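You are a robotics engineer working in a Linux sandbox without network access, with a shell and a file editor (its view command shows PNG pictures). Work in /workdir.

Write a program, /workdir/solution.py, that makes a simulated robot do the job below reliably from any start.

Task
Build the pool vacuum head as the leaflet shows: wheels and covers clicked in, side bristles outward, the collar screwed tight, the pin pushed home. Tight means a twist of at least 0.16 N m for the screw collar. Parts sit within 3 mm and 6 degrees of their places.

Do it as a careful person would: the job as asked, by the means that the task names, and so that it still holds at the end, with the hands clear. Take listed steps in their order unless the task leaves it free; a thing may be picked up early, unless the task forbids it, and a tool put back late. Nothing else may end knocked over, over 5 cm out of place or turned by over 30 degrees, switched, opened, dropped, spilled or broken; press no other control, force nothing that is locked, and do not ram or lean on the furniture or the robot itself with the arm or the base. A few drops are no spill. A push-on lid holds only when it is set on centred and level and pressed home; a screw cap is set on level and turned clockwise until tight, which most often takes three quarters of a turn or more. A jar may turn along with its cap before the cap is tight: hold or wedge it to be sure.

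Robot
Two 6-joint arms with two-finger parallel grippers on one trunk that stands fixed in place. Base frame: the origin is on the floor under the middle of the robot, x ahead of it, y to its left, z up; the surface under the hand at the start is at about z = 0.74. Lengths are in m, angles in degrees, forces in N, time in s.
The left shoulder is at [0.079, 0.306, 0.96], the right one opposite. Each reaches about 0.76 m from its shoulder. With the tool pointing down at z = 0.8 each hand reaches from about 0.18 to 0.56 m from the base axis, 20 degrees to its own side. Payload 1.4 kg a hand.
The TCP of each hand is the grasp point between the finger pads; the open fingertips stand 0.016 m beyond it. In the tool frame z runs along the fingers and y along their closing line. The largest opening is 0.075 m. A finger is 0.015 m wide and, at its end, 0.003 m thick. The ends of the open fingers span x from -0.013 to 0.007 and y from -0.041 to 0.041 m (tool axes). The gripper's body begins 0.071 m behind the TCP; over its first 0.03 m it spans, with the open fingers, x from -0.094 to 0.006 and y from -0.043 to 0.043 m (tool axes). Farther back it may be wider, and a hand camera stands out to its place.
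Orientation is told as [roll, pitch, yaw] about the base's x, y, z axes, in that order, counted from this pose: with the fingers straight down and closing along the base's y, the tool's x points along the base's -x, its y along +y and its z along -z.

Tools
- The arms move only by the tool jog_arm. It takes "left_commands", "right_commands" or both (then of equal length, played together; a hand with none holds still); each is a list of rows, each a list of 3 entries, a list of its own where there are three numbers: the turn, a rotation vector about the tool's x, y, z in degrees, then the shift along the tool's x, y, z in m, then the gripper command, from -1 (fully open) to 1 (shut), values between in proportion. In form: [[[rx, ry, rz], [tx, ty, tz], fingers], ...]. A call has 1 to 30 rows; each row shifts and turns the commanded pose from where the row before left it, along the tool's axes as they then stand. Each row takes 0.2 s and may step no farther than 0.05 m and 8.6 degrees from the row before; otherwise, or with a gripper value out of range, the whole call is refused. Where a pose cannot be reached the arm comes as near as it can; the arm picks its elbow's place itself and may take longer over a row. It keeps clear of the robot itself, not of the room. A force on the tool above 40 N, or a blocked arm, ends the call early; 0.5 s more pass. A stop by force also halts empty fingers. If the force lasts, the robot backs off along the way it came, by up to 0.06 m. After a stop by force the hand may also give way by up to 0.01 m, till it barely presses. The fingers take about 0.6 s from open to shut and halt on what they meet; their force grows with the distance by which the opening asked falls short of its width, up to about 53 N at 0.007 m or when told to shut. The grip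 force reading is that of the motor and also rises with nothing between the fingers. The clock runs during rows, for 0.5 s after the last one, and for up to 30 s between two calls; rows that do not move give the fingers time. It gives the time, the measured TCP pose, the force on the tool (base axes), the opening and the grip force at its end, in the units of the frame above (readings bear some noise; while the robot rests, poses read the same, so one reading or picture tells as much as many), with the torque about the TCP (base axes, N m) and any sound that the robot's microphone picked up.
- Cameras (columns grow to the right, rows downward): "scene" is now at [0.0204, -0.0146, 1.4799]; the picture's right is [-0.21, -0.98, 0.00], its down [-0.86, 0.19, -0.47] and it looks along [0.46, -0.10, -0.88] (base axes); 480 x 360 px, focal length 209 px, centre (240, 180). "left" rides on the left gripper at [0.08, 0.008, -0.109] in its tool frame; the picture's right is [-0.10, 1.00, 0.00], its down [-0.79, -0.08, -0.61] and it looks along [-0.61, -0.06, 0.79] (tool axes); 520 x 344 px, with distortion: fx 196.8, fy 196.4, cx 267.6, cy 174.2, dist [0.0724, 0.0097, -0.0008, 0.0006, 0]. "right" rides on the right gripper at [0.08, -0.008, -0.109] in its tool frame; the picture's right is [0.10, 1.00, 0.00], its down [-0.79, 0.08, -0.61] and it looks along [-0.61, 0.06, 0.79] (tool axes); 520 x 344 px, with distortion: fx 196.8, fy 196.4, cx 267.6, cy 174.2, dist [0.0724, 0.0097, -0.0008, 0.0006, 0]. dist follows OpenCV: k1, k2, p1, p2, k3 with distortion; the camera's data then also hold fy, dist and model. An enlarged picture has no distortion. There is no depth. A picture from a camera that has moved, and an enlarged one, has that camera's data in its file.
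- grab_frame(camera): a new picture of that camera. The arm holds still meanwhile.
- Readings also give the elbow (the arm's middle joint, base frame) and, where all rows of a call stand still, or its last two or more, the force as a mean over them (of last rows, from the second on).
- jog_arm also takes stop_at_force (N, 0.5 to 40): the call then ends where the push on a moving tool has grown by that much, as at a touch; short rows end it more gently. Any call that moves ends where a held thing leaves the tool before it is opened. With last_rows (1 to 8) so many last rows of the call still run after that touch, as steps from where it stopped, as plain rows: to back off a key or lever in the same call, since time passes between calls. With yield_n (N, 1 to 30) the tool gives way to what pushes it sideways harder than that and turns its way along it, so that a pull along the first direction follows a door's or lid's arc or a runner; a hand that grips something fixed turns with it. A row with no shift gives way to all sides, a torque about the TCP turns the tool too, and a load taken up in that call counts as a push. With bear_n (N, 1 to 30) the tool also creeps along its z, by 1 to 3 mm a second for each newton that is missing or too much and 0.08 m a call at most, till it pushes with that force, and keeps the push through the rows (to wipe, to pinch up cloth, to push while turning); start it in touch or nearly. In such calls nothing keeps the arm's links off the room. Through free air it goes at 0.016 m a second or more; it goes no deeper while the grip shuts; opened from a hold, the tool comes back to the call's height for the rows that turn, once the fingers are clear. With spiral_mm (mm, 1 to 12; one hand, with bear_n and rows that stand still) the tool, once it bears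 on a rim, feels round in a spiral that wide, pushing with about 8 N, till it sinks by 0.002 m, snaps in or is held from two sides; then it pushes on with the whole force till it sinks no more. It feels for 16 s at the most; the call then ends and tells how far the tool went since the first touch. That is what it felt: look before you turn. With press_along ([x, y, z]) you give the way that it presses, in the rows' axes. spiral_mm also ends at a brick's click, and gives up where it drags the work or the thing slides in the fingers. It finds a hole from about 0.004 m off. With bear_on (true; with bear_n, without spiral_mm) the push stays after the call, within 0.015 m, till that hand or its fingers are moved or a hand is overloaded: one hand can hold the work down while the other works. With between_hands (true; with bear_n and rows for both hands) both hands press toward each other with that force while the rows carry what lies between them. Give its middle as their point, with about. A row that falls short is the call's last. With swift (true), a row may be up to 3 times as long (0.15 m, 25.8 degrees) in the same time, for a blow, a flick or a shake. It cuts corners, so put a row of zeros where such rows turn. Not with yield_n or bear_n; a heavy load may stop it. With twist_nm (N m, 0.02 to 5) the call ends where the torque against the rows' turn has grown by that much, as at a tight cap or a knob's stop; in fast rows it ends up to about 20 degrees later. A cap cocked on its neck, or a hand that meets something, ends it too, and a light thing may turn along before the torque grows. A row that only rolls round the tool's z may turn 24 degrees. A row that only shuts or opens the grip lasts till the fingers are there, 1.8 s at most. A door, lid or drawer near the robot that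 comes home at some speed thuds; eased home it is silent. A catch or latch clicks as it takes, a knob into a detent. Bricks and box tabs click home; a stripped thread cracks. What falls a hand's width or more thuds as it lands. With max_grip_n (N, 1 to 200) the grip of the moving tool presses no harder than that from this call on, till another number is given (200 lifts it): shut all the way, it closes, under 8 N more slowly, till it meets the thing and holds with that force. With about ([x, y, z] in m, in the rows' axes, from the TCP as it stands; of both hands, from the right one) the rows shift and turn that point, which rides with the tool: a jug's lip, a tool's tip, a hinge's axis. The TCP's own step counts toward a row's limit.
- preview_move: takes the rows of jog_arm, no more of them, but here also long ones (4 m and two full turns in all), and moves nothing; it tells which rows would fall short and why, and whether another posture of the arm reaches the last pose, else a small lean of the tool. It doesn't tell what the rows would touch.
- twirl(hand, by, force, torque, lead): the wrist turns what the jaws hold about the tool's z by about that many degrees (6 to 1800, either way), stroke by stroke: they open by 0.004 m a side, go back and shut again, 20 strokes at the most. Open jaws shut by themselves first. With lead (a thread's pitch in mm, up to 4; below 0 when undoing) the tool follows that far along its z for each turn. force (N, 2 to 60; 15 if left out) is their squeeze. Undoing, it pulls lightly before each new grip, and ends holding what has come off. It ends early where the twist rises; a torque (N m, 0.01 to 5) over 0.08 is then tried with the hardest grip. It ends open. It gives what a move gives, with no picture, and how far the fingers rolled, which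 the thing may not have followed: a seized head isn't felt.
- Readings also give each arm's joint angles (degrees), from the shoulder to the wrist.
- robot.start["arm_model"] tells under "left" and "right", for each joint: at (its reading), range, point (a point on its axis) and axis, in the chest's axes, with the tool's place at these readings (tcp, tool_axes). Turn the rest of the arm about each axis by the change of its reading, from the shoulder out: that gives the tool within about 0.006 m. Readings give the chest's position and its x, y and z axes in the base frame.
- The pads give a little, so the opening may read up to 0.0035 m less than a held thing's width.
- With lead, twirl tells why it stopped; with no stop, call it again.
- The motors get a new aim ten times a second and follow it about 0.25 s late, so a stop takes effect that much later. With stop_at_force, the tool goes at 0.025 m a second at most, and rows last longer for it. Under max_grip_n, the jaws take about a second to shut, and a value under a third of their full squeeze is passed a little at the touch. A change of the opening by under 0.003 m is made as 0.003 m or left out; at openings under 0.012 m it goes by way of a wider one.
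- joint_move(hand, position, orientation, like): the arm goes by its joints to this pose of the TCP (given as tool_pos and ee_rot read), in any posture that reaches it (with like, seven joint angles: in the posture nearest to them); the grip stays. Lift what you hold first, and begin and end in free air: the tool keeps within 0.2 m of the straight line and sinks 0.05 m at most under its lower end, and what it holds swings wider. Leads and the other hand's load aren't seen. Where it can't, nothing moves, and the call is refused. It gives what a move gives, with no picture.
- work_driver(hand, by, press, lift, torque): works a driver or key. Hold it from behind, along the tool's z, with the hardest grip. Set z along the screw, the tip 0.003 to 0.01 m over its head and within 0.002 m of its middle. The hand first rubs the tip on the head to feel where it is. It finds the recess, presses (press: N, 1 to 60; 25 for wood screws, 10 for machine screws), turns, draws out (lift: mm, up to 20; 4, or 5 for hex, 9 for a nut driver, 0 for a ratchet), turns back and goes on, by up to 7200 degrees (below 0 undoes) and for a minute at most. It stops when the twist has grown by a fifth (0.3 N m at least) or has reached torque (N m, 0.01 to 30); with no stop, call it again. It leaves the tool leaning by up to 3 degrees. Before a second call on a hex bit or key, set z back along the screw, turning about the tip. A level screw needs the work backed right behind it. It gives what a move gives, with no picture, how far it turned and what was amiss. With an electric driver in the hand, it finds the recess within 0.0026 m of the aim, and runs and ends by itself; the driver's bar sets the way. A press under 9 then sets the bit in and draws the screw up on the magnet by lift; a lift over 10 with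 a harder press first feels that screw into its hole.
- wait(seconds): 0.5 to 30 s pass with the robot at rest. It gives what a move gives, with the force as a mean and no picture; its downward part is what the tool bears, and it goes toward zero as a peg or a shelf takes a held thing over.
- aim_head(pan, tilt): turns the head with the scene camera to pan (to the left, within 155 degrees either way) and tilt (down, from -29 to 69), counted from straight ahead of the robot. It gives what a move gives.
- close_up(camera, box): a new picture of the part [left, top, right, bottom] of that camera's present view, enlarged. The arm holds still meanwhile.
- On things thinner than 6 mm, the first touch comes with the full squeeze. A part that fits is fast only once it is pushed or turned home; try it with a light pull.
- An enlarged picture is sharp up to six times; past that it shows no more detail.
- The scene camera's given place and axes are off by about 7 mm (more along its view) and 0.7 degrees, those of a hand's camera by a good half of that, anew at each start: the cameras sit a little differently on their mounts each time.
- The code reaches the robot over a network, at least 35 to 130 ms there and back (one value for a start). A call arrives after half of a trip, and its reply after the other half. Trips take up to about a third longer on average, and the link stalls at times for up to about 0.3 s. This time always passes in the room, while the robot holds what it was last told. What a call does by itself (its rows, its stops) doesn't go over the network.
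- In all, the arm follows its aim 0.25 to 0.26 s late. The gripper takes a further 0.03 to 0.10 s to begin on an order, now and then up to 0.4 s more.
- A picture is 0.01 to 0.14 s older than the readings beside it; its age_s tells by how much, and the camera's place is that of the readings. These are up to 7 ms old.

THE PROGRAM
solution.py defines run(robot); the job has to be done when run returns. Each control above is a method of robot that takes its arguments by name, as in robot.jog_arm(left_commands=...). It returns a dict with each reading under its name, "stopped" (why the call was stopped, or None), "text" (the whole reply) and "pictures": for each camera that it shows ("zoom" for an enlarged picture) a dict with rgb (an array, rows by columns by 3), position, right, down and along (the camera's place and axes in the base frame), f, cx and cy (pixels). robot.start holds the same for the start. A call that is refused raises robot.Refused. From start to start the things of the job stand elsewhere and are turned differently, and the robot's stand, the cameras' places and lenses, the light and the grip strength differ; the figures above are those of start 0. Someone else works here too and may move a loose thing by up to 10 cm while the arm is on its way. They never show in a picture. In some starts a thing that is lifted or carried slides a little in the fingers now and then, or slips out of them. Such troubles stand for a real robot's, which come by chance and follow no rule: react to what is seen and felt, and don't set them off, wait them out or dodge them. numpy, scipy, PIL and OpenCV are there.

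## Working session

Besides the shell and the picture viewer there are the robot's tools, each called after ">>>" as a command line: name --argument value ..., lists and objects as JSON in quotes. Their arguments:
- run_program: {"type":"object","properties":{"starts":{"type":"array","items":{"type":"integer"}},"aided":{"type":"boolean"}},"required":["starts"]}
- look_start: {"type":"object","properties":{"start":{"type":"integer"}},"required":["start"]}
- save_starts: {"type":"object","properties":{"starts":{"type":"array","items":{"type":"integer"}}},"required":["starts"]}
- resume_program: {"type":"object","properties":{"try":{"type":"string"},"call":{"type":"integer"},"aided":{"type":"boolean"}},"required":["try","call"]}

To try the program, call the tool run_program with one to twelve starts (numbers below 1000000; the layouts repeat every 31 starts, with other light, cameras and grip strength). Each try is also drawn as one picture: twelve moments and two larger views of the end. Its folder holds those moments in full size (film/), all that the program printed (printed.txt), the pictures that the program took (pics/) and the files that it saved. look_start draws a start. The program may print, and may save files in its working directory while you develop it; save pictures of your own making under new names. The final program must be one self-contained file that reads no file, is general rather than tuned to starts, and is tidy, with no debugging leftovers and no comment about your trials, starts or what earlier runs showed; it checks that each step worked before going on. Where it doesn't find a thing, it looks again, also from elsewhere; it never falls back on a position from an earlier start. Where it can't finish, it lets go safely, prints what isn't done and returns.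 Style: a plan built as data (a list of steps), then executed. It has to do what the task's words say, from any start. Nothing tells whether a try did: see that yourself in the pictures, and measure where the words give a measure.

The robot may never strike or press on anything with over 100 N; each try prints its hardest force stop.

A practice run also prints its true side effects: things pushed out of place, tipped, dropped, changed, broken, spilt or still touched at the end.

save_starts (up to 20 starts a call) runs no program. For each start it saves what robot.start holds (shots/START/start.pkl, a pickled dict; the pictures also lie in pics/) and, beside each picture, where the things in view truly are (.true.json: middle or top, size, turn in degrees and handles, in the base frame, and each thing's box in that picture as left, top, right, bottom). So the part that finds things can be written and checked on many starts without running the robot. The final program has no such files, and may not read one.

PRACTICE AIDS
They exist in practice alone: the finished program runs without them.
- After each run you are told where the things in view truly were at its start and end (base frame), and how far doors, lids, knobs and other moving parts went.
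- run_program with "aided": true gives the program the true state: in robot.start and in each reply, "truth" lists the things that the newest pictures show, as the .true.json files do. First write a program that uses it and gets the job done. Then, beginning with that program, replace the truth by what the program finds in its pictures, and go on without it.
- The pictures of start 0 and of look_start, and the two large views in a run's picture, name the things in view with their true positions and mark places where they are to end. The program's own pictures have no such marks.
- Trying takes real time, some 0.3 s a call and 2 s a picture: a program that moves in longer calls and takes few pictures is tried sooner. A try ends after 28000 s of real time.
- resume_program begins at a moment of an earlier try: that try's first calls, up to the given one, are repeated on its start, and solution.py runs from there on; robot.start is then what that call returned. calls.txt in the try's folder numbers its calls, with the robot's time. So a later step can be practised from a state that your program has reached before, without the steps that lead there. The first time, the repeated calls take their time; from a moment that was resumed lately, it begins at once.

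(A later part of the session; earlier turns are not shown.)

```bash
cd /workdir; ls -ld --time-style=full-iso runs/030_* runs/029_* | awk '{print $6,$7,$9}' | sort; cp solution.py tmp/final_031.py; rm -rf tmp/src_031; cp -r src tmp/src_031
```

```text
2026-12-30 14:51:04.041270105 runs/030_start233
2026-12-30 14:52:44.781265581 runs/030_start219
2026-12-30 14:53:24.789263784 runs/030_start240
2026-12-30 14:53:47.001262787 runs/030_start226
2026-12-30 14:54:36.685260556 runs/030_start246
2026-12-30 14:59:01.413248667 runs/030_start224
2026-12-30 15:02:07.705240301 runs/030_start221
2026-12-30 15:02:41.841238768 runs/030_start234
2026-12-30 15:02:49.317238432 runs/030_start238
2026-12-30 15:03:59.077235299 runs/030_start242
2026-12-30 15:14:21.725207337 runs/030_start236
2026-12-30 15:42:14.869132198 runs/030_start227ls: cannot access 'runs/029_*': No such file or directory
```

>>> save_starts --starts '[227]'

```text
shots/227: start.pkl, pics/000_scene.true.json, pics/000_right.true.json, pics/000_left.true.json
```

>>> run_program --starts '[248,249,251,253,254,256,259,260,261,262,263,266]'

```text
start 248: the program ran to its end; ended at 2371 s after 1321 calls; force stops 0; side effects: none; picture: runs/032_start248/film.png
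truly, at the start (base frame, m): vacuum head deck middle [0.346, -0.141, 0.771], turned -90.0 degrees; ballast weight middle [0.545, 0.374, 0.748], turned 38.0 degrees; ballast weight middle [0.346, 0.299, 0.748], turned -3.0 degrees; ballast weight middle [0.477, 0.248, 0.748], turned -17.0 degrees; ballast weight middle [0.377, 0.389, 0.748], turned -115.0 degrees; side brush middle [0.387, -0.488, 0.752], turned -52.0 degrees; side brush middle [0.546, -0.484, 0.752], turned -46.0 degrees; slip ring middle [0.488, 0.009, 0.756], turned -107.0 degrees; hose swivel middle [0.563, 0.092, 0.769], turned 89.0 degrees; pole fork middle [0.5, -0.336, 0.802], turned -109.0 degrees; fork pin middle [0.572, -0.408, 0.748], turned 64.0 degrees; vacuum wheel middle [0.205, 0.05, 0.76], turned 114.0 degrees; weight cover middle [0.432, -0.62, 0.748], turned 76.0 degrees; vacuum wheel middle [0.465, 0.351, 0.76], turned -73.0 degrees; weight cover middle [0.231, -0.479, 0.748], turned 1.0 degrees; vacuum wheel middle [0.632, 0.242, 0.76], turned -27.0 degrees
truly, at the end (base frame, m): vacuum head deck middle [0.337, -0.138, 0.771], turned -91.0 degrees; ballast weight middle [0.299, -0.214, 0.764], turned -91.0 degrees; ballast weight middle [0.302, -0.06, 0.764], turned -91.0 degrees; ballast weight middle [0.371, -0.216, 0.764], turned -91.0 degrees; side brush middle [0.34, 0.038, 0.768], turned 88.0 degrees; side brush middle [0.334, -0.313, 0.768], turned -92.0 degrees; slip ring middle [0.337, -0.137, 0.792], turned 162.0 degrees; hose swivel middle [0.336, -0.138, 0.824], turned 58.0 degrees; pole fork middle [0.391, -0.138, 0.818], turned -91.0 degrees; fork pin middle [0.391, -0.147, 0.79], turned -92.0 degrees; vacuum wheel middle [0.298, -0.271, 0.761], turned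 90.0 degrees; weight cover middle [0.374, -0.062, 0.769], turned -91.0 degrees; vacuum wheel middle [0.37, -0.273, 0.761], turned -90.0 degrees; weight cover middle [0.371, -0.216, 0.769], turned -91.0 degrees; vacuum wheel middle [0.303, -0.003, 0.761], turned -91.0 degrees; weight cover middle [0.299, -0.214, 0.769], turned 89.0 degrees
Trying to fit the wheel no. 3: the wheel is not where it was.
Trying to fit the wheel no. 4: something holds the hand back.
Trying to fit the wheel no. 4: something holds the hand back.
Trying to fit the wheel no. 4: something holds the hand back.
The vacuum head is built.

start 249: the program ran to its end; ended at 3287 s after 1717 calls; force stops 0; side effects: none; picture: runs/032_start249/film.png
truly, at the start (base frame, m): vacuum head deck middle [0.381, -0.106, 0.771], turned -90.0 degrees; ballast weight middle [0.278, 0.285, 0.748], turned -24.0 degrees; ballast weight middle [0.387, 0.45, 0.748], turned -81.0 degrees; ballast weight middle [0.335, 0.357, 0.748], turned -68.0 degrees; ballast weight middle [0.626, 0.396, 0.748], turned -109.0 degrees; side brush middle [0.3, -0.452, 0.752], turned -93.0 degrees; side brush middle [0.479, -0.367, 0.752], turned 149.0 degrees; slip ring middle [0.525, 0.025, 0.756], turned -108.0 degrees; hose swivel middle [0.549, -0.109, 0.769], turned -87.0 degrees; pole fork middle [0.561, -0.296, 0.802], turned -109.0 degrees; fork pin middle [0.569, -0.375, 0.748], turned 80.0 degrees; vacuum wheel middle [0.307, 0.095, 0.76], turned 167.0 degrees; weight cover middle [0.269, -0.364, 0.748], turned 57.0 degrees; vacuum wheel middle [0.254, 0.2, 0.76], turned 100.0 degrees; weight cover middle [0.264, -0.571, 0.748], turned 134.0 degrees; vacuum wheel middle [0.591, 0.152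, 0.76], turned -34.0 degrees
truly, at the end (base frame, m): vacuum head deck middle [0.37, -0.104, 0.771], turned -93.0 degrees; ballast weight middle [0.338, -0.024, 0.764], turned -93.0 degrees; ballast weight middle [0.41, -0.029, 0.764], turned 87.0 degrees; ballast weight middle [0.402, -0.182, 0.764], turned 87.0 degrees; ballast weight middle [0.33, -0.179, 0.764], turned 87.0 degrees; side brush middle [0.379, 0.072, 0.768], turned 87.0 degrees; side brush middle [0.361, -0.279, 0.768], turned -93.0 degrees; slip ring middle [0.37, -0.103, 0.792], turned -172.0 degrees; hose swivel middle [0.37, -0.104, 0.824], turned -60.0 degrees; pole fork middle [0.424, -0.106, 0.818], turned -93.0 degrees; fork pin middle [0.424, -0.114, 0.79], turned -94.0 degrees; vacuum wheel middle [0.327, -0.235, 0.761], turned 88.0 degrees; weight cover middle [0.338, -0.025, 0.769], turned 87.0 degrees; vacuum wheel middle [0.341, 0.033, 0.761], turned 87.0 degrees; weight cover middle [0.33, -0.179, 0.769], turned -93.0 degrees; vacuum wheel middle [0.413, 0.028, 0.761], turned 87.0 degrees
Trying to fit the weight no. 3: stopped in row 8 (left hand): the held thing left the tool; the commanded pose is now the measured one.
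Trying to fit the weight no. 3: stopped in row 7 (left hand): the held thing left the tool; the commanded pose is now the measured one.
The vacuum head is built.

start 251: the program ran to its end; ended at 766 s after 415 calls; force stops 0; side effects: none; picture: runs/032_start251/film.png
truly, at the start (base frame, m): vacuum head deck middle [0.381, 0.035, 0.771], turned -90.0 degrees; ballast weight middle [0.612, 0.455, 0.748], turned -56.0 degrees; ballast weight middle [0.283, 0.392, 0.748], turned 46.0 degrees; ballast weight middle [0.587, 0.577, 0.748], turned 31.0 degrees; ballast weight middle [0.52, 0.521, 0.748], turned -13.0 degrees; side brush middle [0.426, -0.47, 0.752], turned 44.0 degrees; side brush middle [0.608, -0.202, 0.752], turned -143.0 degrees; slip ring middle [0.536, 0.155, 0.756], turned -90.0 degrees; hose swivel middle [0.577, 0.244, 0.769], turned -162.0 degrees; pole fork middle [0.535, -0.174, 0.802], turned -91.0 degrees; fork pin middle [0.414, -0.314, 0.748], turned 102.0 degrees; vacuum wheel middle [0.479, 0.245, 0.76], turned 33.0 degrees; weight cover middle [0.35, -0.263, 0.748], turned -122.0 degrees; vacuum wheel middle [0.357, 0.48, 0.76], turned 118.0 degrees; weight cover middle [0.297, -0.408, 0.748], turned -85.0 degrees; vacuum wheel middle [0.634, 0.344, 0.76], turned 45.0 degrees
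truly, at the end (base frame, m): vacuum head deck middle [0.379, 0.037, 0.771], turned -90.0 degrees; ballast weight middle [0.612, 0.455, 0.748], turned -56.0 degrees; ballast weight middle [0.343, -0.04, 0.764], turned -90.0 degrees; ballast weight middle [0.587, 0.577, 0.748], turned 31.0 degrees; ballast weight middle [0.52, 0.521, 0.748], turned -13.0 degrees; side brush middle [0.426, -0.47, 0.752], turned 44.0 degrees; side brush middle [0.608, -0.202, 0.752], turned -143.0 degrees; slip ring middle [0.536, 0.155, 0.756], turned -90.0 degrees; hose swivel middle [0.577, 0.244, 0.769], turned -162.0 degrees; pole fork middle [0.535, -0.174, 0.802], turned -91.0 degrees; fork pin middle [0.414, -0.314, 0.748], turned 102.0 degrees; vacuum wheel middle [0.415, -0.097, 0.761], turned 91.0 degrees; weight cover middle [0.35, -0.263, 0.748], turned -122.0 degrees; vacuum wheel middle [0.343, -0.097, 0.761], turned 90.0 degrees; weight cover middle [0.297, -0.408, 0.748], turned -85.0 degrees; vacuum wheel middle [0.343, 0.171, 0.761], turned 90.0 degrees
Trying to fit the weight no. 1: the weight is not in its seat.
Trying to fit the weight no. 1: the weight is out of reach.
Trying to fit the weight no. 1: the weight is out of reach.
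Trying to fit the weight no. 1: the weight is out of reach.
Trying to fit the weight no. 1: the weight is out of reach.
Trying to fit the weight no. 1: the weight is out of reach.
Trying to fit the weight no. 1: the weight is out of reach.
Trying to fit the weight no. 1: the weight is out of reach.
Trying to fit the weight no. 1: the weight is out of reach.
Trying to fit the weight no. 1: the weight is out of reach.
Could not fit the weight no. 1: the weight is out of reach.
Not done: fit the weight no. 1; fit the weight no. 2; fit the weight no. 3; fit the weight no. 4; fit the cover no. 1; fit the cover no. 2; fit the cover no. 3; fit the cover no. 4; fit the brush no. 1; fit the brush no. 2; fit the ring; fit the swivel; fit the collar; screw the collar tight; fit the fork; fit the pin; push the pin home

start 253: the program ran to its end; ended at 2698 s after 1722 calls; force stops 0; side effects: none; picture: runs/032_start253/film.png
truly, at the start (base frame, m): vacuum head deck middle [0.416, 0.071, 0.771], turned -90.0 degrees; ballast weight middle [0.299, 0.422, 0.748], turned 138.0 degrees; ballast weight middle [0.473, 0.628, 0.748], turned 95.0 degrees; ballast weight middle [0.488, 0.481, 0.748], turned 33.0 degrees; ballast weight middle [0.715, 0.474, 0.748], turned -168.0 degrees; side brush middle [0.624, -0.153, 0.752], turned 94.0 degrees; side brush middle [0.585, -0.379, 0.752], turned -2.0 degrees; slip ring middle [0.591, 0.232, 0.756], turned -97.0 degrees; hose swivel middle [0.536, 0.13, 0.769], turned -115.0 degrees; pole fork middle [0.56, -0.114, 0.802], turned -94.0 degrees; fork pin middle [0.378, -0.409, 0.748], turned 118.0 degrees; vacuum wheel middle [0.278, 0.516, 0.76], turned -53.0 degrees; weight cover middle [0.415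, -0.349, 0.748], turned 15.0 degrees; vacuum wheel middle [0.584, 0.468, 0.76], turned 143.0 degrees; weight cover middle [0.493, -0.203, 0.748], turned -38.0 degrees; vacuum wheel middle [0.515, 0.557, 0.76], turned 119.0 degrees
truly, at the end (base frame, m): vacuum head deck middle [0.41, 0.072, 0.771], turned -90.0 degrees; ballast weight middle [0.375, -0.005, 0.764], turned 90.0 degrees; ballast weight middle [0.447, -0.004, 0.764], turned -90.0 degrees; ballast weight middle [0.447, 0.149, 0.764], turned 90.0 degrees; side brush middle [0.411, -0.103, 0.768], turned -90.0 degrees; side brush middle [0.411, 0.248, 0.768], turned 90.0 degrees; hose swivel middle [0.411, 0.072, 0.824], turned 19.0 degrees; pole fork middle [0.465, 0.073, 0.818], turned -90.0 degrees; fork pin middle [0.465, 0.065, 0.79], turned -90.0 degrees; vacuum wheel middle [0.374, -0.061, 0.761], turned -90.0 degrees; weight cover middle [0.375, 0.149, 0.769], turned 90.0 degrees; vacuum wheel middle [0.447, 0.206, 0.761], turned 90.0 degrees; weight cover middle [0.374, -0.005, 0.769], turned 90.0 degrees; vacuum wheel middle [0.375, 0.206, 0.761], turned 90.0 degrees; weight cover middle [0.447, 0.149, 0.769], turned -90.0 degrees; vacuum wheel middle [0.446, -0.062, 0.761], turned -90.0 degrees
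Trying to fit the weight no. 2: the weight is not where it was.
Trying to fit the weight no. 4: stopped in row 11 (left hand): the held thing left the tool; the commanded pose is now the measured one.
Trying to screw the collar tight: the collar does not get tight.
The vacuum head is built.

start 254: the program ran to its end; ended at 1913 s after 1132 calls; force stops 0; side effects: none; picture: runs/032_start254/film.png
truly, at the start (base frame, m): vacuum head deck middle [0.381, 0.106, 0.771], turned -90.0 degrees; ballast weight middle [0.31, 0.528, 0.748], turned -80.0 degrees; ballast weight middle [0.247, 0.318, 0.748], turned 143.0 degrees; ballast weight middle [0.349, 0.6, 0.748], turned -174.0 degrees; side brush middle [0.297, -0.322, 0.752], turned -80.0 degrees; side brush middle [0.488, -0.364, 0.752], turned -48.0 degrees; slip ring middle [0.537, 0.244, 0.756], turned -86.0 degrees; hose swivel middle [0.557, 0.146, 0.769], turned -100.0 degrees; pole fork middle [0.538, -0.053, 0.802], turned -70.0 degrees; fork pin middle [0.241, -0.117, 0.748], turned 125.0 degrees; vacuum wheel middle [0.272, 0.437, 0.76], turned 147.0 degrees; weight cover middle [0.576, -0.154, 0.748], turned 124.0 degrees; vacuum wheel middle [0.376, 0.376, 0.766], turned -90.0 degrees; weight cover middle [0.492, -0.12, 0.748], turned -55.0 degrees; vacuum wheel middle [0.394, 0.673, 0.76], turned -134.0 degrees; weight cover middle [0.475, -0.222, 0.748], turned -97.0 degrees
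truly, at the end (base frame, m): vacuum head deck middle [0.376, 0.11, 0.771], turned -90.0 degrees; ballast weight middle [0.34, 0.033, 0.764], turned 91.0 degrees; ballast weight middle [0.34, 0.187, 0.764], turned 91.0 degrees; ballast weight middle [0.412, 0.033, 0.764], turned 91.0 degrees; side brush middle [0.374, 0.286, 0.768], turned 91.0 degrees; side brush middle [0.377, -0.066, 0.768], turned -89.0 degrees; slip ring middle [0.376, 0.111, 0.792], turned 169.0 degrees; hose swivel middle [0.376, 0.11, 0.824], turned 69.0 degrees; pole fork middle [0.43, 0.111, 0.818], turned -90.0 degrees; fork pin middle [0.43, 0.103, 0.79], turned -90.0 degrees; vacuum wheel middle [0.413, -0.023, 0.761], turned 91.0 degrees; weight cover middle [0.413, 0.034, 0.769], turned 91.0 degrees; vacuum wheel middle [0.341, -0.024, 0.761], turned -89.0 degrees; weight cover middle [0.341, 0.033, 0.769], turned 91.0 degrees; vacuum wheel middle [0.339, 0.244, 0.761], turned -90.0 degrees; weight cover middle [0.411, 0.188, 0.769], turned -90.0 degrees
The vacuum head is built.

start 256: the program ran to its end; ended at 3543 s after 2618 calls; force stops 0; side effects: none; picture: runs/032_start256/film.png
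truly, at the start (base frame, m): vacuum head deck middle [0.416, 0.0, 0.771], turned -90.0 degrees; ballast weight middle [0.331, 0.54, 0.748], turned 52.0 degrees; ballast weight middle [0.715, 0.326, 0.748], turned 0.0 degrees; ballast weight middle [0.591, 0.376, 0.748], turned 160.0 degrees; ballast weight middle [0.532, 0.501, 0.748], turned 172.0 degrees; side brush middle [0.513, -0.444, 0.752], turned 178.0 degrees; side brush middle [0.392, -0.309, 0.752], turned -64.0 degrees; slip ring middle [0.577, 0.137, 0.756], turned -108.0 degrees; hose swivel middle [0.581, 0.024, 0.769], turned -61.0 degrees; pole fork middle [0.562, -0.195, 0.802], turned -83.0 degrees; fork pin middle [0.491, -0.238, 0.748], turned 139.0 degrees; vacuum wheel middle [0.484, 0.389, 0.76], turned -96.0 degrees; weight cover middle [0.307, -0.208, 0.748], turned -68.0 degrees; vacuum wheel middle [0.362, 0.45, 0.76], turned -121.0 degrees; weight cover middle [0.617, -0.298, 0.748], turned 102.0 degrees; vacuum wheel middle [0.632, 0.247, 0.76], turned -153.0 degrees
truly, at the end (base frame, m): 
Trying to fit the weight no. 1: the weight is not where it was.
Trying to fit the cover no. 4: stopped in row 6 (right hand): the held thing left the tool; the commanded pose is now the measured one.
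Trying to fit the cover no. 4: the cover does not go in.
Trying to fit the cover no. 4: the cover does not go in.
Trying to fit the cover no. 4: the cover does not go in.
Trying to fit the cover no. 4: the cover does not go in.
Trying to fit the cover no. 4: the cover does not go in.
Trying to fit the cover no. 4: the cover does not go in.
Trying to fit the cover no. 4: the cover does not go in.
Trying to fit the cover no. 4: the cover does not go in.
Trying to fit the cover no. 4: the cover does not go in.
Could not fit the cover no. 4: the cover does not go in.
Not done: fit the cover no. 4; fit the brush no. 1; fit the brush no. 2; fit the ring; fit the swivel; fit the collar; screw the collar tight; fit the fork; fit the pin; push the pin home

start 259: the program ran to its end; ended at 1882 s after 1103 calls; force stops 0; side effects: none; picture: runs/032_start259/film.png
truly, at the start (base frame, m): vacuum head deck middle [0.381, 0.035, 0.771], turned -90.0 degrees; ballast weight middle [0.232, 0.342, 0.748], turned 77.0 degrees; ballast weight middle [0.443, 0.509, 0.748], turned 68.0 degrees; ballast weight middle [0.606, 0.384, 0.748], turned -147.0 degrees; ballast weight middle [0.546, 0.423, 0.748], turned -111.0 degrees; side brush middle [0.269, -0.372, 0.752], turned -97.0 degrees; side brush middle [0.455, -0.365, 0.752], turned 139.0 degrees; slip ring middle [0.539, 0.177, 0.756], turned -80.0 degrees; hose swivel middle [0.48, 0.052, 0.769], turned -99.0 degrees; pole fork middle [0.544, -0.155, 0.802], turned -106.0 degrees; vacuum wheel middle [0.291, 0.384, 0.76], turned 124.0 degrees; weight cover middle [0.28, -0.176, 0.748], turned -59.0 degrees; vacuum wheel middle [0.614, 0.286, 0.76], turned 76.0 degrees; weight cover middle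 [0.333, -0.255, 0.748], turned -1.0 degrees; vacuum wheel middle [0.269, 0.483, 0.76], turned 64.0 degrees; weight cover middle [0.486, -0.437, 0.748], turned -6.0 degrees
truly, at the end (base frame, m): vacuum head deck middle [0.377, 0.04, 0.771], turned -90.0 degrees; ballast weight middle [0.413, 0.117, 0.764], turned 90.0 degrees; ballast weight middle [0.341, -0.037, 0.764], turned -90.0 degrees; ballast weight middle [0.341, 0.117, 0.764], turned 90.0 degrees; ballast weight middle [0.413, -0.037, 0.764], turned 90.0 degrees; side brush middle [0.377, -0.136, 0.768], turned -90.0 degrees; side brush middle [0.378, 0.215, 0.768], turned 90.0 degrees; slip ring middle [0.377, 0.04, 0.792], turned -94.0 degrees; hose swivel middle [0.378, 0.039, 0.824], turned -174.0 degrees; pole fork middle [0.432, 0.04, 0.818], turned -90.0 degrees; fork pin middle [0.431, 0.032, 0.79], turned -91.0 degrees; vacuum wheel middle [0.341, 0.174, 0.761], turned 90.0 degrees; weight cover middle [0.413, 0.117, 0.769], turned -90.0 degrees; vacuum wheel middle [0.413, 0.174, 0.761], turned 90.0 degrees; weight cover middle [0.341, -0.037, 0.769], turned 90.0 degrees; vacuum wheel middle [0.413, -0.094, 0.761], turned 91.0 degrees
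The vacuum head is built.

start 260: the program ran to its end; ended at 2079 s after 1209 calls; force stops 0; side effects: none; picture: runs/032_start260/film.png
truly, at the start (base frame, m): vacuum head deck middle [0.381, -0.106, 0.771], turned -90.0 degrees; ballast weight middle [0.249, 0.294, 0.748], turned -131.0 degrees; ballast weight middle [0.453, 0.349, 0.748], turned -105.0 degrees; ballast weight middle [0.608, 0.13, 0.748], turned -118.0 degrees; ballast weight middle [0.493, 0.444, 0.748], turned 121.0 degrees; side brush middle [0.575, -0.491, 0.752], turned 176.0 degrees; side brush middle [0.455, -0.481, 0.752], turned -5.0 degrees; slip ring middle [0.556, 0.045, 0.756], turned -101.0 degrees; hose swivel middle [0.525, -0.07, 0.769], turned -95.0 degrees; pole fork middle [0.5, -0.294, 0.802], turned -105.0 degrees; fork pin middle [0.268, -0.376, 0.748], turned 165.0 degrees; vacuum wheel middle [0.262, 0.19, 0.76], turned 138.0 degrees; weight cover middle [0.43, -0.41, 0.748], turned 40.0 degrees; vacuum wheel middle [0.611, 0.246, 0.76], turned -143.0 degrees; weight cover middle [0.261, -0.502, 0.748], turned 105.0 degrees; vacuum wheel middle [0.412, 0.223, 0.757], turned -81.0 degrees
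truly, at the end (base frame, m): vacuum head deck middle [0.371, -0.104, 0.771], turned -103.0 degrees; ballast weight middle [0.354, -0.021, 0.764], turned 77.0 degrees; ballast weight middle [0.318, -0.17, 0.764], turned 77.0 degrees; ballast weight middle [0.388, -0.187, 0.764], turned -104.0 degrees; side brush middle [0.331, -0.275, 0.768], turned -103.0 degrees; side brush middle [0.411, 0.067, 0.768], turned 77.0 degrees; slip ring middle [0.371, -0.103, 0.792], turned 170.0 degrees; hose swivel middle [0.372, -0.104, 0.824], turned -107.0 degrees; pole fork middle [0.424, -0.116, 0.818], turned -103.0 degrees; fork pin middle [0.422, -0.124, 0.79], turned -103.0 degrees; vacuum wheel middle [0.305, -0.226, 0.761], turned 77.0 degrees; weight cover middle [0.318, -0.17, 0.769], turned 77.0 degrees; vacuum wheel middle [0.367, 0.035, 0.761], turned -103.0 degrees; weight cover middle [0.388, -0.187, 0.769], turned -103.0 degrees; vacuum wheel middle [0.437, 0.018, 0.761], turned -103.0 degrees; weight cover middle [0.354, -0.02, 0.769], turned 77.0 degrees
Trying to screw the collar tight: the deck is not where it was.
The vacuum head is built.

start 261: the program ran to its end; ended at 2022 s after 1134 calls; force stops 0; side effects: none; picture: runs/032_start261/film.png
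truly, at the start (base frame, m): vacuum head deck middle [0.346, 0.0, 0.771], turned -90.0 degrees; ballast weight middle [0.389, 0.338, 0.748], turned 8.0 degrees; ballast weight middle [0.317, 0.453, 0.748], turned -61.0 degrees; ballast weight middle [0.614, 0.289, 0.748], turned -42.0 degrees; ballast weight middle [0.555, 0.432, 0.748], turned 41.0 degrees; side brush middle [0.589, -0.488, 0.752], turned -91.0 degrees; slip ring middle [0.495, 0.14, 0.756], turned -88.0 degrees; hose swivel middle [0.536, 0.066, 0.769], turned -97.0 degrees; pole fork middle [0.474, -0.183, 0.802], turned -104.0 degrees; fork pin middle [0.361, -0.444, 0.748], turned 15.0 degrees; vacuum wheel middle [0.456, 0.424, 0.76], turned 164.0 degrees; weight cover middle [0.426, -0.274, 0.748], turned -4.0 degrees; vacuum wheel middle [0.216, 0.425, 0.76], turned 139.0 degrees; weight cover middle [0.268, -0.463, 0.748], turned 164.0 degrees; vacuum wheel middle [0.442, 0.208, 0.76], turned -140.0 degrees; weight cover middle [0.287, -0.289, 0.748], turned -153.0 degrees
truly, at the end (base frame, m): vacuum head deck middle [0.342, 0.003, 0.771], turned -90.0 degrees; ballast weight middle [0.306, -0.074, 0.764], turned -90.0 degrees; ballast weight middle [0.378, -0.073, 0.764], turned 90.0 degrees; ballast weight middle [0.306, 0.08, 0.764], turned -90.0 degrees; side brush middle [0.343, -0.172, 0.768], turned -90.0 degrees; side brush middle [0.342, 0.179, 0.768], turned 90.0 degrees; slip ring middle [0.343, 0.003, 0.792], turned -136.0 degrees; hose swivel middle [0.342, 0.004, 0.824], turned -128.0 degrees; pole fork middle [0.396, 0.004, 0.818], turned -90.0 degrees; fork pin middle [0.397, -0.004, 0.79], turned -90.0 degrees; vacuum wheel middle [0.306, -0.131, 0.761], turned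 90.0 degrees; weight cover middle [0.378, 0.081, 0.769], turned 90.0 degrees; vacuum wheel middle [0.306, 0.137, 0.761], turned 90.0 degrees; weight cover middle [0.306, -0.074, 0.769], turned -90.0 degrees; vacuum wheel middle [0.378, -0.13, 0.761], turned -89.0 degrees; weight cover middle [0.378, -0.073, 0.769], turned -90.0 degrees
Trying to fit the brush no. 1: the brush has turned too far in the fingers.
The vacuum head is built.

start 262: the program ran to its end; ended at 2356 s after 1393 calls; force stops 0; side effects: none; picture: runs/032_start262/film.png
truly, at the start (base frame, m): vacuum head deck middle [0.381, -0.106, 0.771], turned -90.0 degrees; ballast weight middle [0.359, 0.477, 0.748], turned 44.0 degrees; ballast weight middle [0.35, 0.347, 0.748], turned 8.0 degrees; ballast weight middle [0.281, 0.289, 0.748], turned -36.0 degrees; ballast weight middle [0.622, 0.327, 0.748], turned -76.0 degrees; side brush middle [0.467, -0.399, 0.752], turned -139.0 degrees; side brush middle [0.305, -0.545, 0.752], turned 62.0 degrees; slip ring middle [0.539, 0.016, 0.756], turned -61.0 degrees; hose swivel middle [0.574, 0.113, 0.769], turned 155.0 degrees; pole fork middle [0.544, -0.307, 0.802], turned -123.0 degrees; fork pin middle [0.461, -0.519, 0.748], turned 155.0 degrees; vacuum wheel middle [0.251, 0.217, 0.76], turned 3.0 degrees; weight cover middle [0.294, -0.366, 0.748], turned -115.0 degrees; vacuum wheel middle [0.506, 0.274, 0.76], turned -39.0 degrees; weight cover middle [0.439, -0.629, 0.748], turned -28.0 degrees; vacuum wheel middle [0.493, 0.097, 0.76], turned 59.0 degrees
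truly, at the end (base frame, m): vacuum head deck middle [0.359, -0.112, 0.771], turned -90.0 degrees; ballast weight middle [0.322, -0.189, 0.764], turned -90.0 degrees; ballast weight middle [0.323, -0.035, 0.764], turned -90.0 degrees; ballast weight middle [0.394, -0.189, 0.764], turned 90.0 degrees; side brush middle [0.358, -0.288, 0.768], turned -90.0 degrees; side brush middle [0.359, 0.063, 0.768], turned 90.0 degrees; slip ring middle [0.358, -0.112, 0.792], turned 91.0 degrees; hose swivel middle [0.358, -0.112, 0.824], turned 94.0 degrees; pole fork middle [0.413, -0.112, 0.818], turned -90.0 degrees; fork pin middle [0.413, -0.12, 0.79], turned -90.0 degrees; vacuum wheel middle [0.322, -0.246, 0.761], turned -90.0 degrees; weight cover middle [0.395, -0.035, 0.769], turned -90.0 degrees; vacuum wheel middle [0.394, -0.246, 0.761], turned -89.0 degrees; weight cover middle [0.322, -0.189, 0.769], turned 90.0 degrees; vacuum wheel middle [0.323, 0.022, 0.761], turned 90.0 degrees; weight cover middle [0.323, -0.035, 0.769], turned -90.0 degrees
Trying to fit the ring: the ring has turned too far in the fingers.
Trying to fit the ring: the ring is not in its seat.
The vacuum head is built.

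start 263: the program ran to its end; ended at 2325 s after 1342 calls; force stops 0; side effects: none; picture: runs/032_start263/film.png
truly, at the start (base frame, m): vacuum head deck middle [0.381, -0.177, 0.771], turned -90.0 degrees; ballast weight middle [0.261, 0.13, 0.748], turned -11.0 degrees; ballast weight middle [0.27, 0.265, 0.748], turned -75.0 degrees; ballast weight middle [0.467, 0.257, 0.748], turned -125.0 degrees; ballast weight middle [0.489, 0.373, 0.748], turned -160.0 degrees; side brush middle [0.484, -0.622, 0.752], turned -60.0 degrees; side brush middle [0.492, -0.467, 0.752], turned -159.0 degrees; slip ring middle [0.537, -0.052, 0.756], turned -94.0 degrees; hose swivel middle [0.62, 0.109, 0.769], turned -130.0 degrees; pole fork middle [0.545, -0.349, 0.802], turned -117.0 degrees; vacuum wheel middle [0.241, 0.029, 0.76], turned 149.0 degrees; weight cover middle [0.286, -0.423, 0.748], turned -78.0 degrees; vacuum wheel middle [0.408, 0.304, 0.76], turned -72.0 degrees; vacuum wheel middle [0.513, -0.008, 0.76], turned 0.0 degrees; weight cover middle [0.326, -0.539, 0.748], turned -143.0 degrees; vacuum wheel middle [0.583, 0.247, 0.76], turned 47.0 degrees
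truly, at the end (base frame, m): vacuum head deck middle [0.366, -0.178, 0.771], turned -92.0 degrees; ballast weight middle [0.399, -0.257, 0.764], turned -92.0 degrees; ballast weight middle [0.333, -0.1, 0.764], turned -92.0 degrees; ballast weight middle [0.327, -0.254, 0.764], turned -92.0 degrees; ballast weight middle [0.406, -0.103, 0.764], turned 88.0 degrees; side brush middle [0.374, -0.003, 0.768], turned 88.0 degrees; side brush middle [0.36, -0.354, 0.768], turned -92.0 degrees; slip ring middle [0.367, -0.178, 0.792], turned 177.0 degrees; hose swivel middle [0.366, -0.179, 0.824], turned -144.0 degrees; pole fork middle [0.42, -0.18, 0.818], turned -92.0 degrees; fork pin middle [0.42, -0.188, 0.79], turned -93.0 degrees; vacuum wheel middle [0.397, -0.313, 0.761], turned 88.0 degrees; weight cover middle [0.333, -0.1, 0.769], turned 88.0 degrees; vacuum wheel middle [0.336, -0.043, 0.761], turned -93.0 degrees; weight cover middle [0.327, -0.254, 0.769], turned 88.0 degrees; vacuum wheel middle [0.325, -0.311, 0.761], turned -91.0 degrees
The vacuum head is built.

start 266: the program ran to its end; ended at 783 s after 422 calls; force stops 0; side effects: none; picture: runs/032_start266/film.png
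truly, at the start (base frame, m): vacuum head deck middle [0.381, 0.035, 0.771], turned -90.0 degrees; ballast weight middle [0.249, 0.349, 0.748], turned -132.0 degrees; ballast weight middle [0.629, 0.345, 0.748], turned -169.0 degrees; ballast weight middle [0.539, 0.555, 0.748], turned -158.0 degrees; ballast weight middle [0.369, 0.507, 0.748], turned -128.0 degrees; side brush middle [0.368, -0.34, 0.752], turned -111.0 degrees; side brush middle [0.334, -0.421, 0.752], turned 28.0 degrees; slip ring middle [0.53, 0.183, 0.756], turned -101.0 degrees; hose swivel middle [0.583, 0.268, 0.769], turned 122.0 degrees; pole fork middle [0.528, -0.144, 0.802], turned -67.0 degrees; fork pin middle [0.262, -0.205, 0.748], turned -116.0 degrees; vacuum wheel middle [0.342, 0.427, 0.76], turned 84.0 degrees; weight cover middle [0.573, -0.202, 0.748], turned -28.0 degrees; vacuum wheel middle [0.263, 0.235, 0.76], turned -122.0 degrees; weight cover middle [0.271, -0.315, 0.748], turned -99.0 degrees; vacuum wheel middle [0.488, 0.252, 0.76], turned 127.0 degrees
truly, at the end (base frame, m): vacuum head deck middle [0.376, 0.042, 0.771], turned -90.0 degrees; ballast weight middle [0.249, 0.349, 0.748], turned -132.0 degrees; ballast weight middle [0.629, 0.345, 0.748], turned -169.0 degrees; ballast weight middle [0.412, -0.035, 0.764], turned 90.0 degrees; ballast weight middle [0.34, -0.034, 0.764], turned 90.0 degrees; side brush middle [0.368, -0.34, 0.752], turned -111.0 degrees; side brush middle [0.334, -0.421, 0.752], turned 28.0 degrees; slip ring middle [0.53, 0.183, 0.756], turned -101.0 degrees; hose swivel middle [0.57, 0.349, 0.769], turned 122.0 degrees; pole fork middle [0.528, -0.144, 0.802], turned -67.0 degrees; fork pin middle [0.262, -0.205, 0.748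], turned -116.0 degrees; vacuum wheel middle [0.412, -0.092, 0.761], turned 90.0 degrees; weight cover middle [0.573, -0.202, 0.748], turned -28.0 degrees; vacuum wheel middle [0.339, -0.091, 0.761], turned -90.0 degrees; weight cover middle [0.271, -0.315, 0.748], turned -99.0 degrees; vacuum wheel middle [0.341, 0.176, 0.761], turned 90.0 degrees
Trying to fit the weight no. 2: the weight is not in its seat.
Trying to fit the weight no. 2: the weight is out of reach.
Trying to fit the weight no. 2: the weight is out of reach.
Trying to fit the weight no. 2: the weight is out of reach.
Trying to fit the weight no. 2: the weight is out of reach.
Trying to fit the weight no. 2: the weight is out of reach.
Trying to fit the weight no. 2: the weight is out of reach.
Trying to fit the weight no. 2: the weight is out of reach.
Trying to fit the weight no. 2: the weight is out of reach.
Trying to fit the weight no. 2: the weight is out of reach.
Could not fit the weight no. 2: the weight is out of reach.
Not done: fit the weight no. 2; fit the weight no. 3; fit the weight no. 4; fit the cover no. 1; fit the cover no. 2; fit the cover no. 3; fit the cover no. 4; fit the brush no. 1; fit the brush no. 2; fit the ring; fit the swivel; fit the collar; screw the collar tight; fit the fork; fit the pin; push the pin home
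```

```bash
cd /workdir; ls -ld --time-style=full-iso runs/032_* | awk '{print $7,$9}' | sort; ls runs/032_start256; ls runs/032_start256/pics | wc -l; ls runs/032_start256/film; tail -5 runs/032_start256/calls.txt | cut -c1-200; nproc
```

```text
18:48:32.668630215 runs/032_start251
18:48:43.540629727 runs/032_start266
19:26:18.480528460 runs/032_start259
19:28:08.176523534 runs/032_start254
19:32:34.800511560 runs/032_start260
19:33:25.100509301 runs/032_start261
19:40:47.368489439 runs/032_start248
19:45:47.416475965 runs/032_start262
19:48:42.172468116 runs/032_start263
20:10:12.968410148 runs/032_start249
20:15:16.700396508 runs/032_start253
20:28:11.292361722 runs/032_start256
calls.txt
film
film.png
pics
printed.txt
solution.py
1350
00_0s.png
01_90s.png
02_178s.png
03_349s.png
04_633s.png
05_929s.png
06_1148s.png
07_1570s.png
08_2141s.png
09_2774s.png
10_3074s.png
11_3543s.png
2614 3531.6 s jog_arm
2615 3533.0 s jog_arm
2616 3535.4 s jog_arm
2617 3542.0 s jog_arm
2618 3543.4 s jog_arm
2
```

View /workdir/runs/032_start256/film.png

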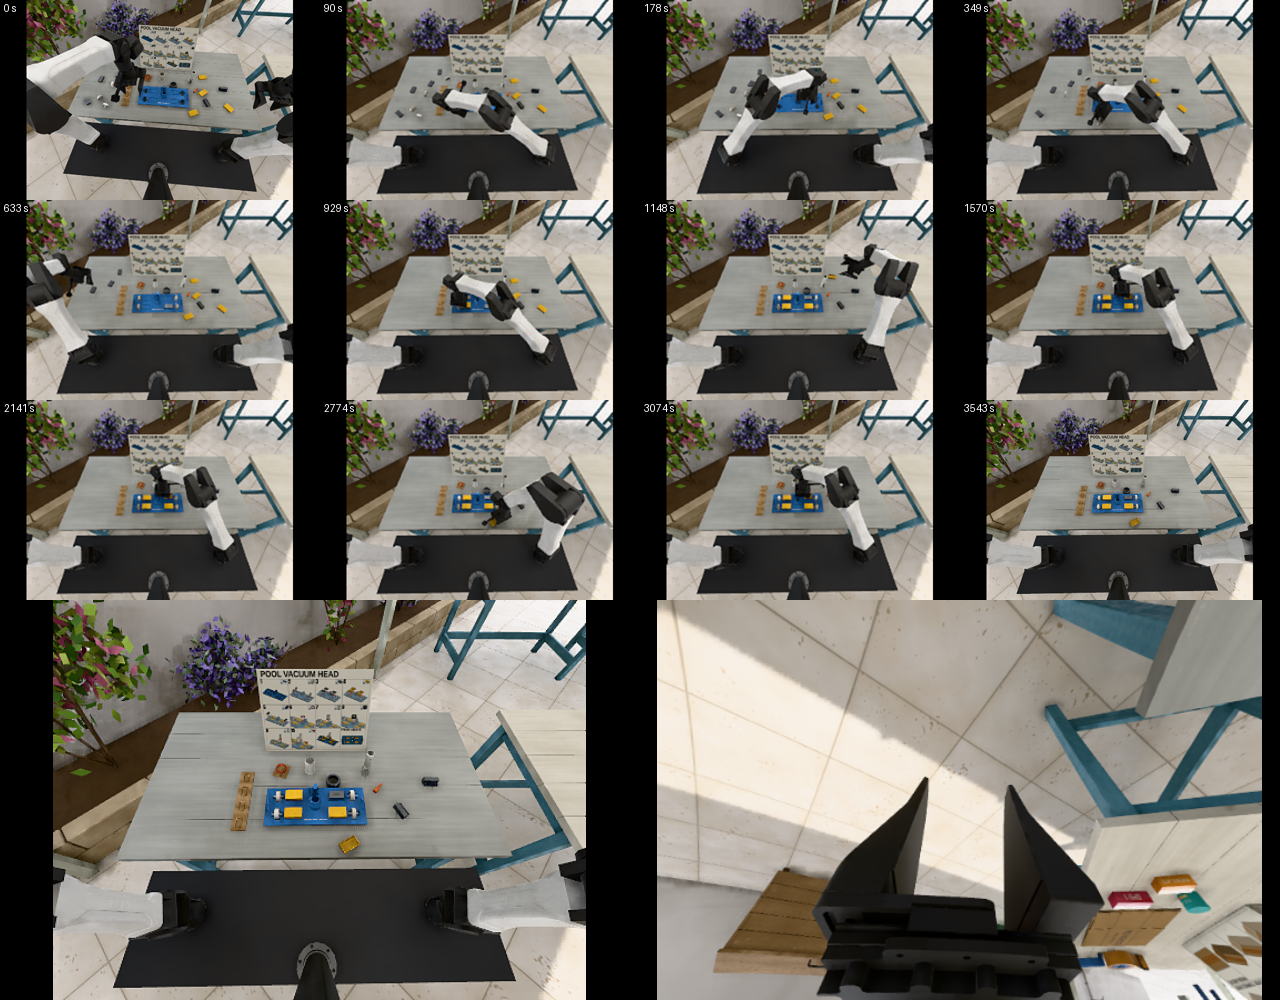

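```bash
cd /workdir; sed -n 175,330p src/b_models.py
```

```text
@dataclass
class Pinch:
    """A way to hold a part: the fingertips' place and the tool's axes in the part's frame."""
    tool: np.ndarray
    width: float
    cost: float
    fits: bool


def pinches(at, width, headings, leans=range(-30, 51, 10), cost=0.0, fits=True, frame=np.eye(3)):
    """Holds from above at that point, closing along the y of each heading; `fits` if they serve at the seat."""
    return [Pinch(pose(np.array(at) * MM, frame @ rz(h * DEG) @ ry(-a * DEG) @ DOWN) @ pose(-FINGERTIPS),
                  width * MM, cost, fits) for h in headings for a in leans]


@dataclass(eq=False)
class Kind:
    name: str
    shape: Shape
    tone: str
    period: int                                         # yaw after which it looks the same; 0 if round
    plain: float                                        # the rating at which a picture plainly shows it
    pinches: list = ()
    seats: list = ()                                    # its places in the deck's frame
    gates: tuple = ()                                   # narrows: mm before the seat, and the play to either side
    nose: float = 0                                     # mm from its origin to what leads through the gates
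    pushes: tuple = (6,)                                # N with which it is pushed home, in turn
    clicks: bool = False
    squeeze: float = 50
    same: list = (np.eye(3),)                           # turns that leave it as it is
    either: list = None                                 # those of them that the hand may have at the seat
    rests: list = (np.eye(3),)                          # the ways it can lie
    inward: tuple = (0, 0, -1)
    floor: float = 0.0                                  # the height of what it lies on at first
    short: float = 0                                    # mm before the seat at which it is let go
    weight: float = 0.2
    aim: float = 1.5                                    # mm by which the fingers may miss their place on it
    farther: float = 0                                  # mm by which its rounded edges make it look farther away
    proud: float = 2.5                                  # mm by which it may stand before its seat when let go
    slant: float = 5                                    # degrees by which it may seem tilted in its seat
    zoom: float = 2.2
    flattest: float = 12                                # degrees over level from which its seat can't be sighted
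    tilt: float = 0                                     # degrees by which it leans ahead on its way into the seat

    def entering(self, seat):
        pivot = UP * (20 - self.nose) * MM
        return seat @ pose(pivot, ry(self.tilt * DEG)) @ pose(-pivot)

    def top(self, T):
        return apply(T, np.vstack(self.shape.corners))[:, 2].max()

    def bottom(self, T):
        return apply(T, np.vstack(self.shape.corners))[:, 2].min()

    def lying(self, R, x, y, floor=None):
        floor = self.floor if floor is None else floor
        return pose((x, y, TABLE + floor - (np.vstack(self.shape.corners) @ R[2]).min()), R)

    def settled(self, T):
        """The pose T, tilted to the nearest of the ways to lie."""
        up = T[2, :3]
        rests = [S @ R[2] for R in self.rests for S in self.same] + [*np.eye(3), *-np.eye(3)]
        return turned(T, turn_onto(T[:3, :3] @ max(rests, key=lambda rest: rest @ up), UP))

    def like(self, T, other):
        """Of the poses that look the same as T, the one turned most like the other."""
        twins = HALF if self.period == 180 and len(self.same) == 1 else self.same
        return pose(T[:3, 3], min((T[:3, :3] @ S for S in twins), key=lambda R: turn_between(R, other)))

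    def guesses(self, x, y, step, near=True):
        """The ways in which it may lie there; only a near look tells whether it is still on its first floor."""
        return [self.lying(rz(a * DEG) @ R, x, y, floor) for floor in {self.floor, self.floor * (not near)}
                for i, R in enumerate(self.rests) for a in range(0, 360 if i else max(1, self.period), step)]

    def tumbles(self):
        """Rotations that cover all the ways in which it may have fallen."""
        ups = []
        for up in map(unit, grid(*[[1e-6, -1, 1, -0.4, 0.4]] * 3)[1:]):
            if all(up @ S @ other < 0.96 for other in ups for S in self.same):
                ups.append(up)
        return [rz(a * DEG) @ turn_onto(up, UP) for up in ups for a in range(0, 360, 18)]

    def attitudes(self):
        """More ways to set it down: tilted, so that it falls upright, or on another of its sides."""
        x, y, z = np.ptp(np.vstack(self.shape.corners), axis=0)
        tilt = min(20, np.arctan(min(x, y) / z) / 2 / DEG)
        tilts = (tilt, -tilt)[:1 + (self.period == 360)]
        long, short = 'xy' if x > y else 'yx'
        return spins(long, (*tilts, 90, 90 + tilt / 2, 180)) + spins(short, (*tilts, 90))

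    def rolled_pinches(self):
        """Holds from all round, by which it is righted after a fall."""
        widths = {h: p.width / MM for p in self.pinches for h in range(0, self.period or 90, 90)
                  if abs(rz(h * DEG)[:, 1] @ p.tool[:3, 1]) > 0.99}
        middle, leans = (0, 0, 30 * (self is FORK)), range(-180, 180, 12)
        height = np.ptp(np.vstack(self.shape.corners)[:, 2]) / MM
        holds = [p for h, width in widths.items() for p in pinches(middle, width, [h], leans, 1.5, False)]
        if 10 < height < 30:
            outward = np.maximum(0, abs(self.shape.corners[0]).max(0) - 8 * MM)
            holds += [replace(p, tool=shifted(p.tool, -p.tool[:3, 2] * outward))
                      for p in pinches(middle, height, [0], leans[::2], 2.5, False, rx(90 * DEG))]
        return holds


FINGERTIPS = np.array([1.5, 0, 11]) * MM
BRUSH_ROWS = [(grid(np.linspace(-23, 23, 29), [y], [z]) * MM, y > 9) for y, z in (     # and whether they are bristly
    (12, 1.5), (17, 1.5), (21.2, -0.8), (21.2, -6.2), (12, -8.5), (17, -8.5), (-8.33, -7), (-8.33, -1), (-3, 11.84))]
ROUND, HALF = spins('z', range(0, 360, 15)), spins('z', (0, 180))
FLIPS = HALF + spins('x', [180]) + spins('y', [180])

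DECK = Kind('deck', deck_shape(), 'blue', 360, 1.3, floor=PLATE - 5.6 * MM)
DECK_PLATE = plate_shape()
TRAY = Kind('tray', tray_shape(), 'card', 180, 1.3)
STAND = Kind('stand', stand_shape(), 'card', 180, 1.1)
WHEEL = Kind('wheel', wheel_shape(), 'white', 180, 0.95,
             pinches((0, 0, 15), 14.1, [0]) + pinches((0, 0, 0), 40, [90], range(-90, 91, 10), 1, False),
             [seat(36 * a, 134 * b, 4.3) for a, b in CORNERS], [(26.3, 4, 1.8), (16.5, 4, 1.4), (10, 1.9, 1.4)],
             pushes=(10, 20), clicks=True, same=[S @ H for S in spins('y', range(0, 360, 15)) for H in HALF],
             either=HALF, rests=[np.eye(3), rx(56 * DEG)], farther=-1.2)
WEIGHT = Kind('weight', weight_shape(), 'grey', 180, 1.35,
              pinches((0, 0, 5.5), 29.6, [90]) + pinches((0, 0, 5.5), 53.6, [0], cost=1),
              [seat(36 * a, 77 * b, 8.45) for a, b in CORNERS], [(5, 1.4, 1.4)], 8.45, weight=2.2, same=HALF,
              farther=-1, proud=1.2, slant=2.8)
COVER = Kind('cover', block_shape(18.4, 30.5, 7.5), 'yellow', 180, 1.5,
             pinches((0, 0, 3.5), 36.8, [90]) + pinches((0, 0, 3.5), 61, [0], cost=1.5),
             [seat(36 * a, 77 * b, 12.5) for a, b in CORNERS], [(11.9, 0.55, 0.55)], 7.5, pushes=(10, 20), clicks=True,
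             squeeze=40, same=HALF, farther=1.3)
BRUSH = Kind('brush', brush_shape(), 'dark', 360, 1.45,
             pinches((0, 0, 4), 57, [90, 270]) + pinches((0, 0, 9.5), 16.7, [0, 180], cost=0.7),
             [seat(0, 169, 11.84), seat(0, -169, 11.84, 180)], [(20, 0.6, 1.2)], 11.84, pushes=(10, 18), farther=-1)
RING = Kind('ring', ring_shape(), 'red', 0, 1.4,
            pinches((0, 0, 3), 43, [0], range(-20, 41, 10)) + pinches((0, 0, 4.8), 43, [0], range(-10, 11, 10), 2),
            [seat(0, 0, 36)], [(12.9, 1.3, 1.3)], 1.8, pushes=(), squeeze=10, same=ROUND, short=2, aim=0.8, proud=4,
            floor=14 * MM, farther=-1.5, flattest=16)
SWIVEL = Kind('swivel', swivel_shape(), 'white', 0, 0.95, pinches((0, 0, 12), 38.4, [0]),
              [seat(0, 0, 67.8)], [(8.4, 1.3, 1.3)], 29, squeeze=30, same=ROUND, farther=-1.4, flattest=0)
COLLAR = Kind('collar', collar_shape(), 'dark', 0, 1.45, pinches((0, 0, 3), 55, [0], range(-10, 41, 10)),
              [seat(0, 0, 35.2)], [(73.5, 3, 3), (50, 1.4, 1.4)], pushes=(4,), squeeze=30, same=ROUND,
              short=8, proud=11)
FORK = Kind('fork', fork_shape(), 'white', 180, 0.85,       # from ahead, the swivel would hide its seat
            pinches((0, 0, 30), 28, (45, 135)) + pinches((0, 0, 30), 28, (60, 120), cost=0.4)
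            + pinches((0, 0, 30), 28, (75, 90, 105), cost=1.2) + pinches((0, 0, 30), 28, (-25, 0, 25), fits=False),
            [seat(54, 0, 62)], [(45.2, 2, 0.35), (14.5, 1.5, 3)], 62, same=HALF, zoom=2.0, tilt=7)
PIN = Kind('pin', pin_shape(), 'orange', 360, 1.4,          # the more the hand leans, the less the pin's tip shows
           [pinches((0, -4, 3.5), 15.6, [90], [lean], 0.25 * (lean - 36))[0] for lean in (36, 39, 42)]
           + pinches((0, 0, 3), 15.6, [90, 270], fits=False)
           + pinches((0, 27, 1), 7.9, [90], (-20, -10, 0, 10, 20, 30), 3, False)
           + pinches((0, 27, 1), 7.9, [270], (10, 20, 30), 3, False),
           [seat(54, -21.8, 34.2)], [(32.5, 1.5, 1.5)], 39.5, inward=(0, 1, 0), short=12, proud=21, farther=2.5,
           zoom=2.6, flattest=0)
PARTS = [WHEEL, WEIGHT, COVER, BRUSH, RING, SWIVEL, COLLAR, FORK, PIN]
```

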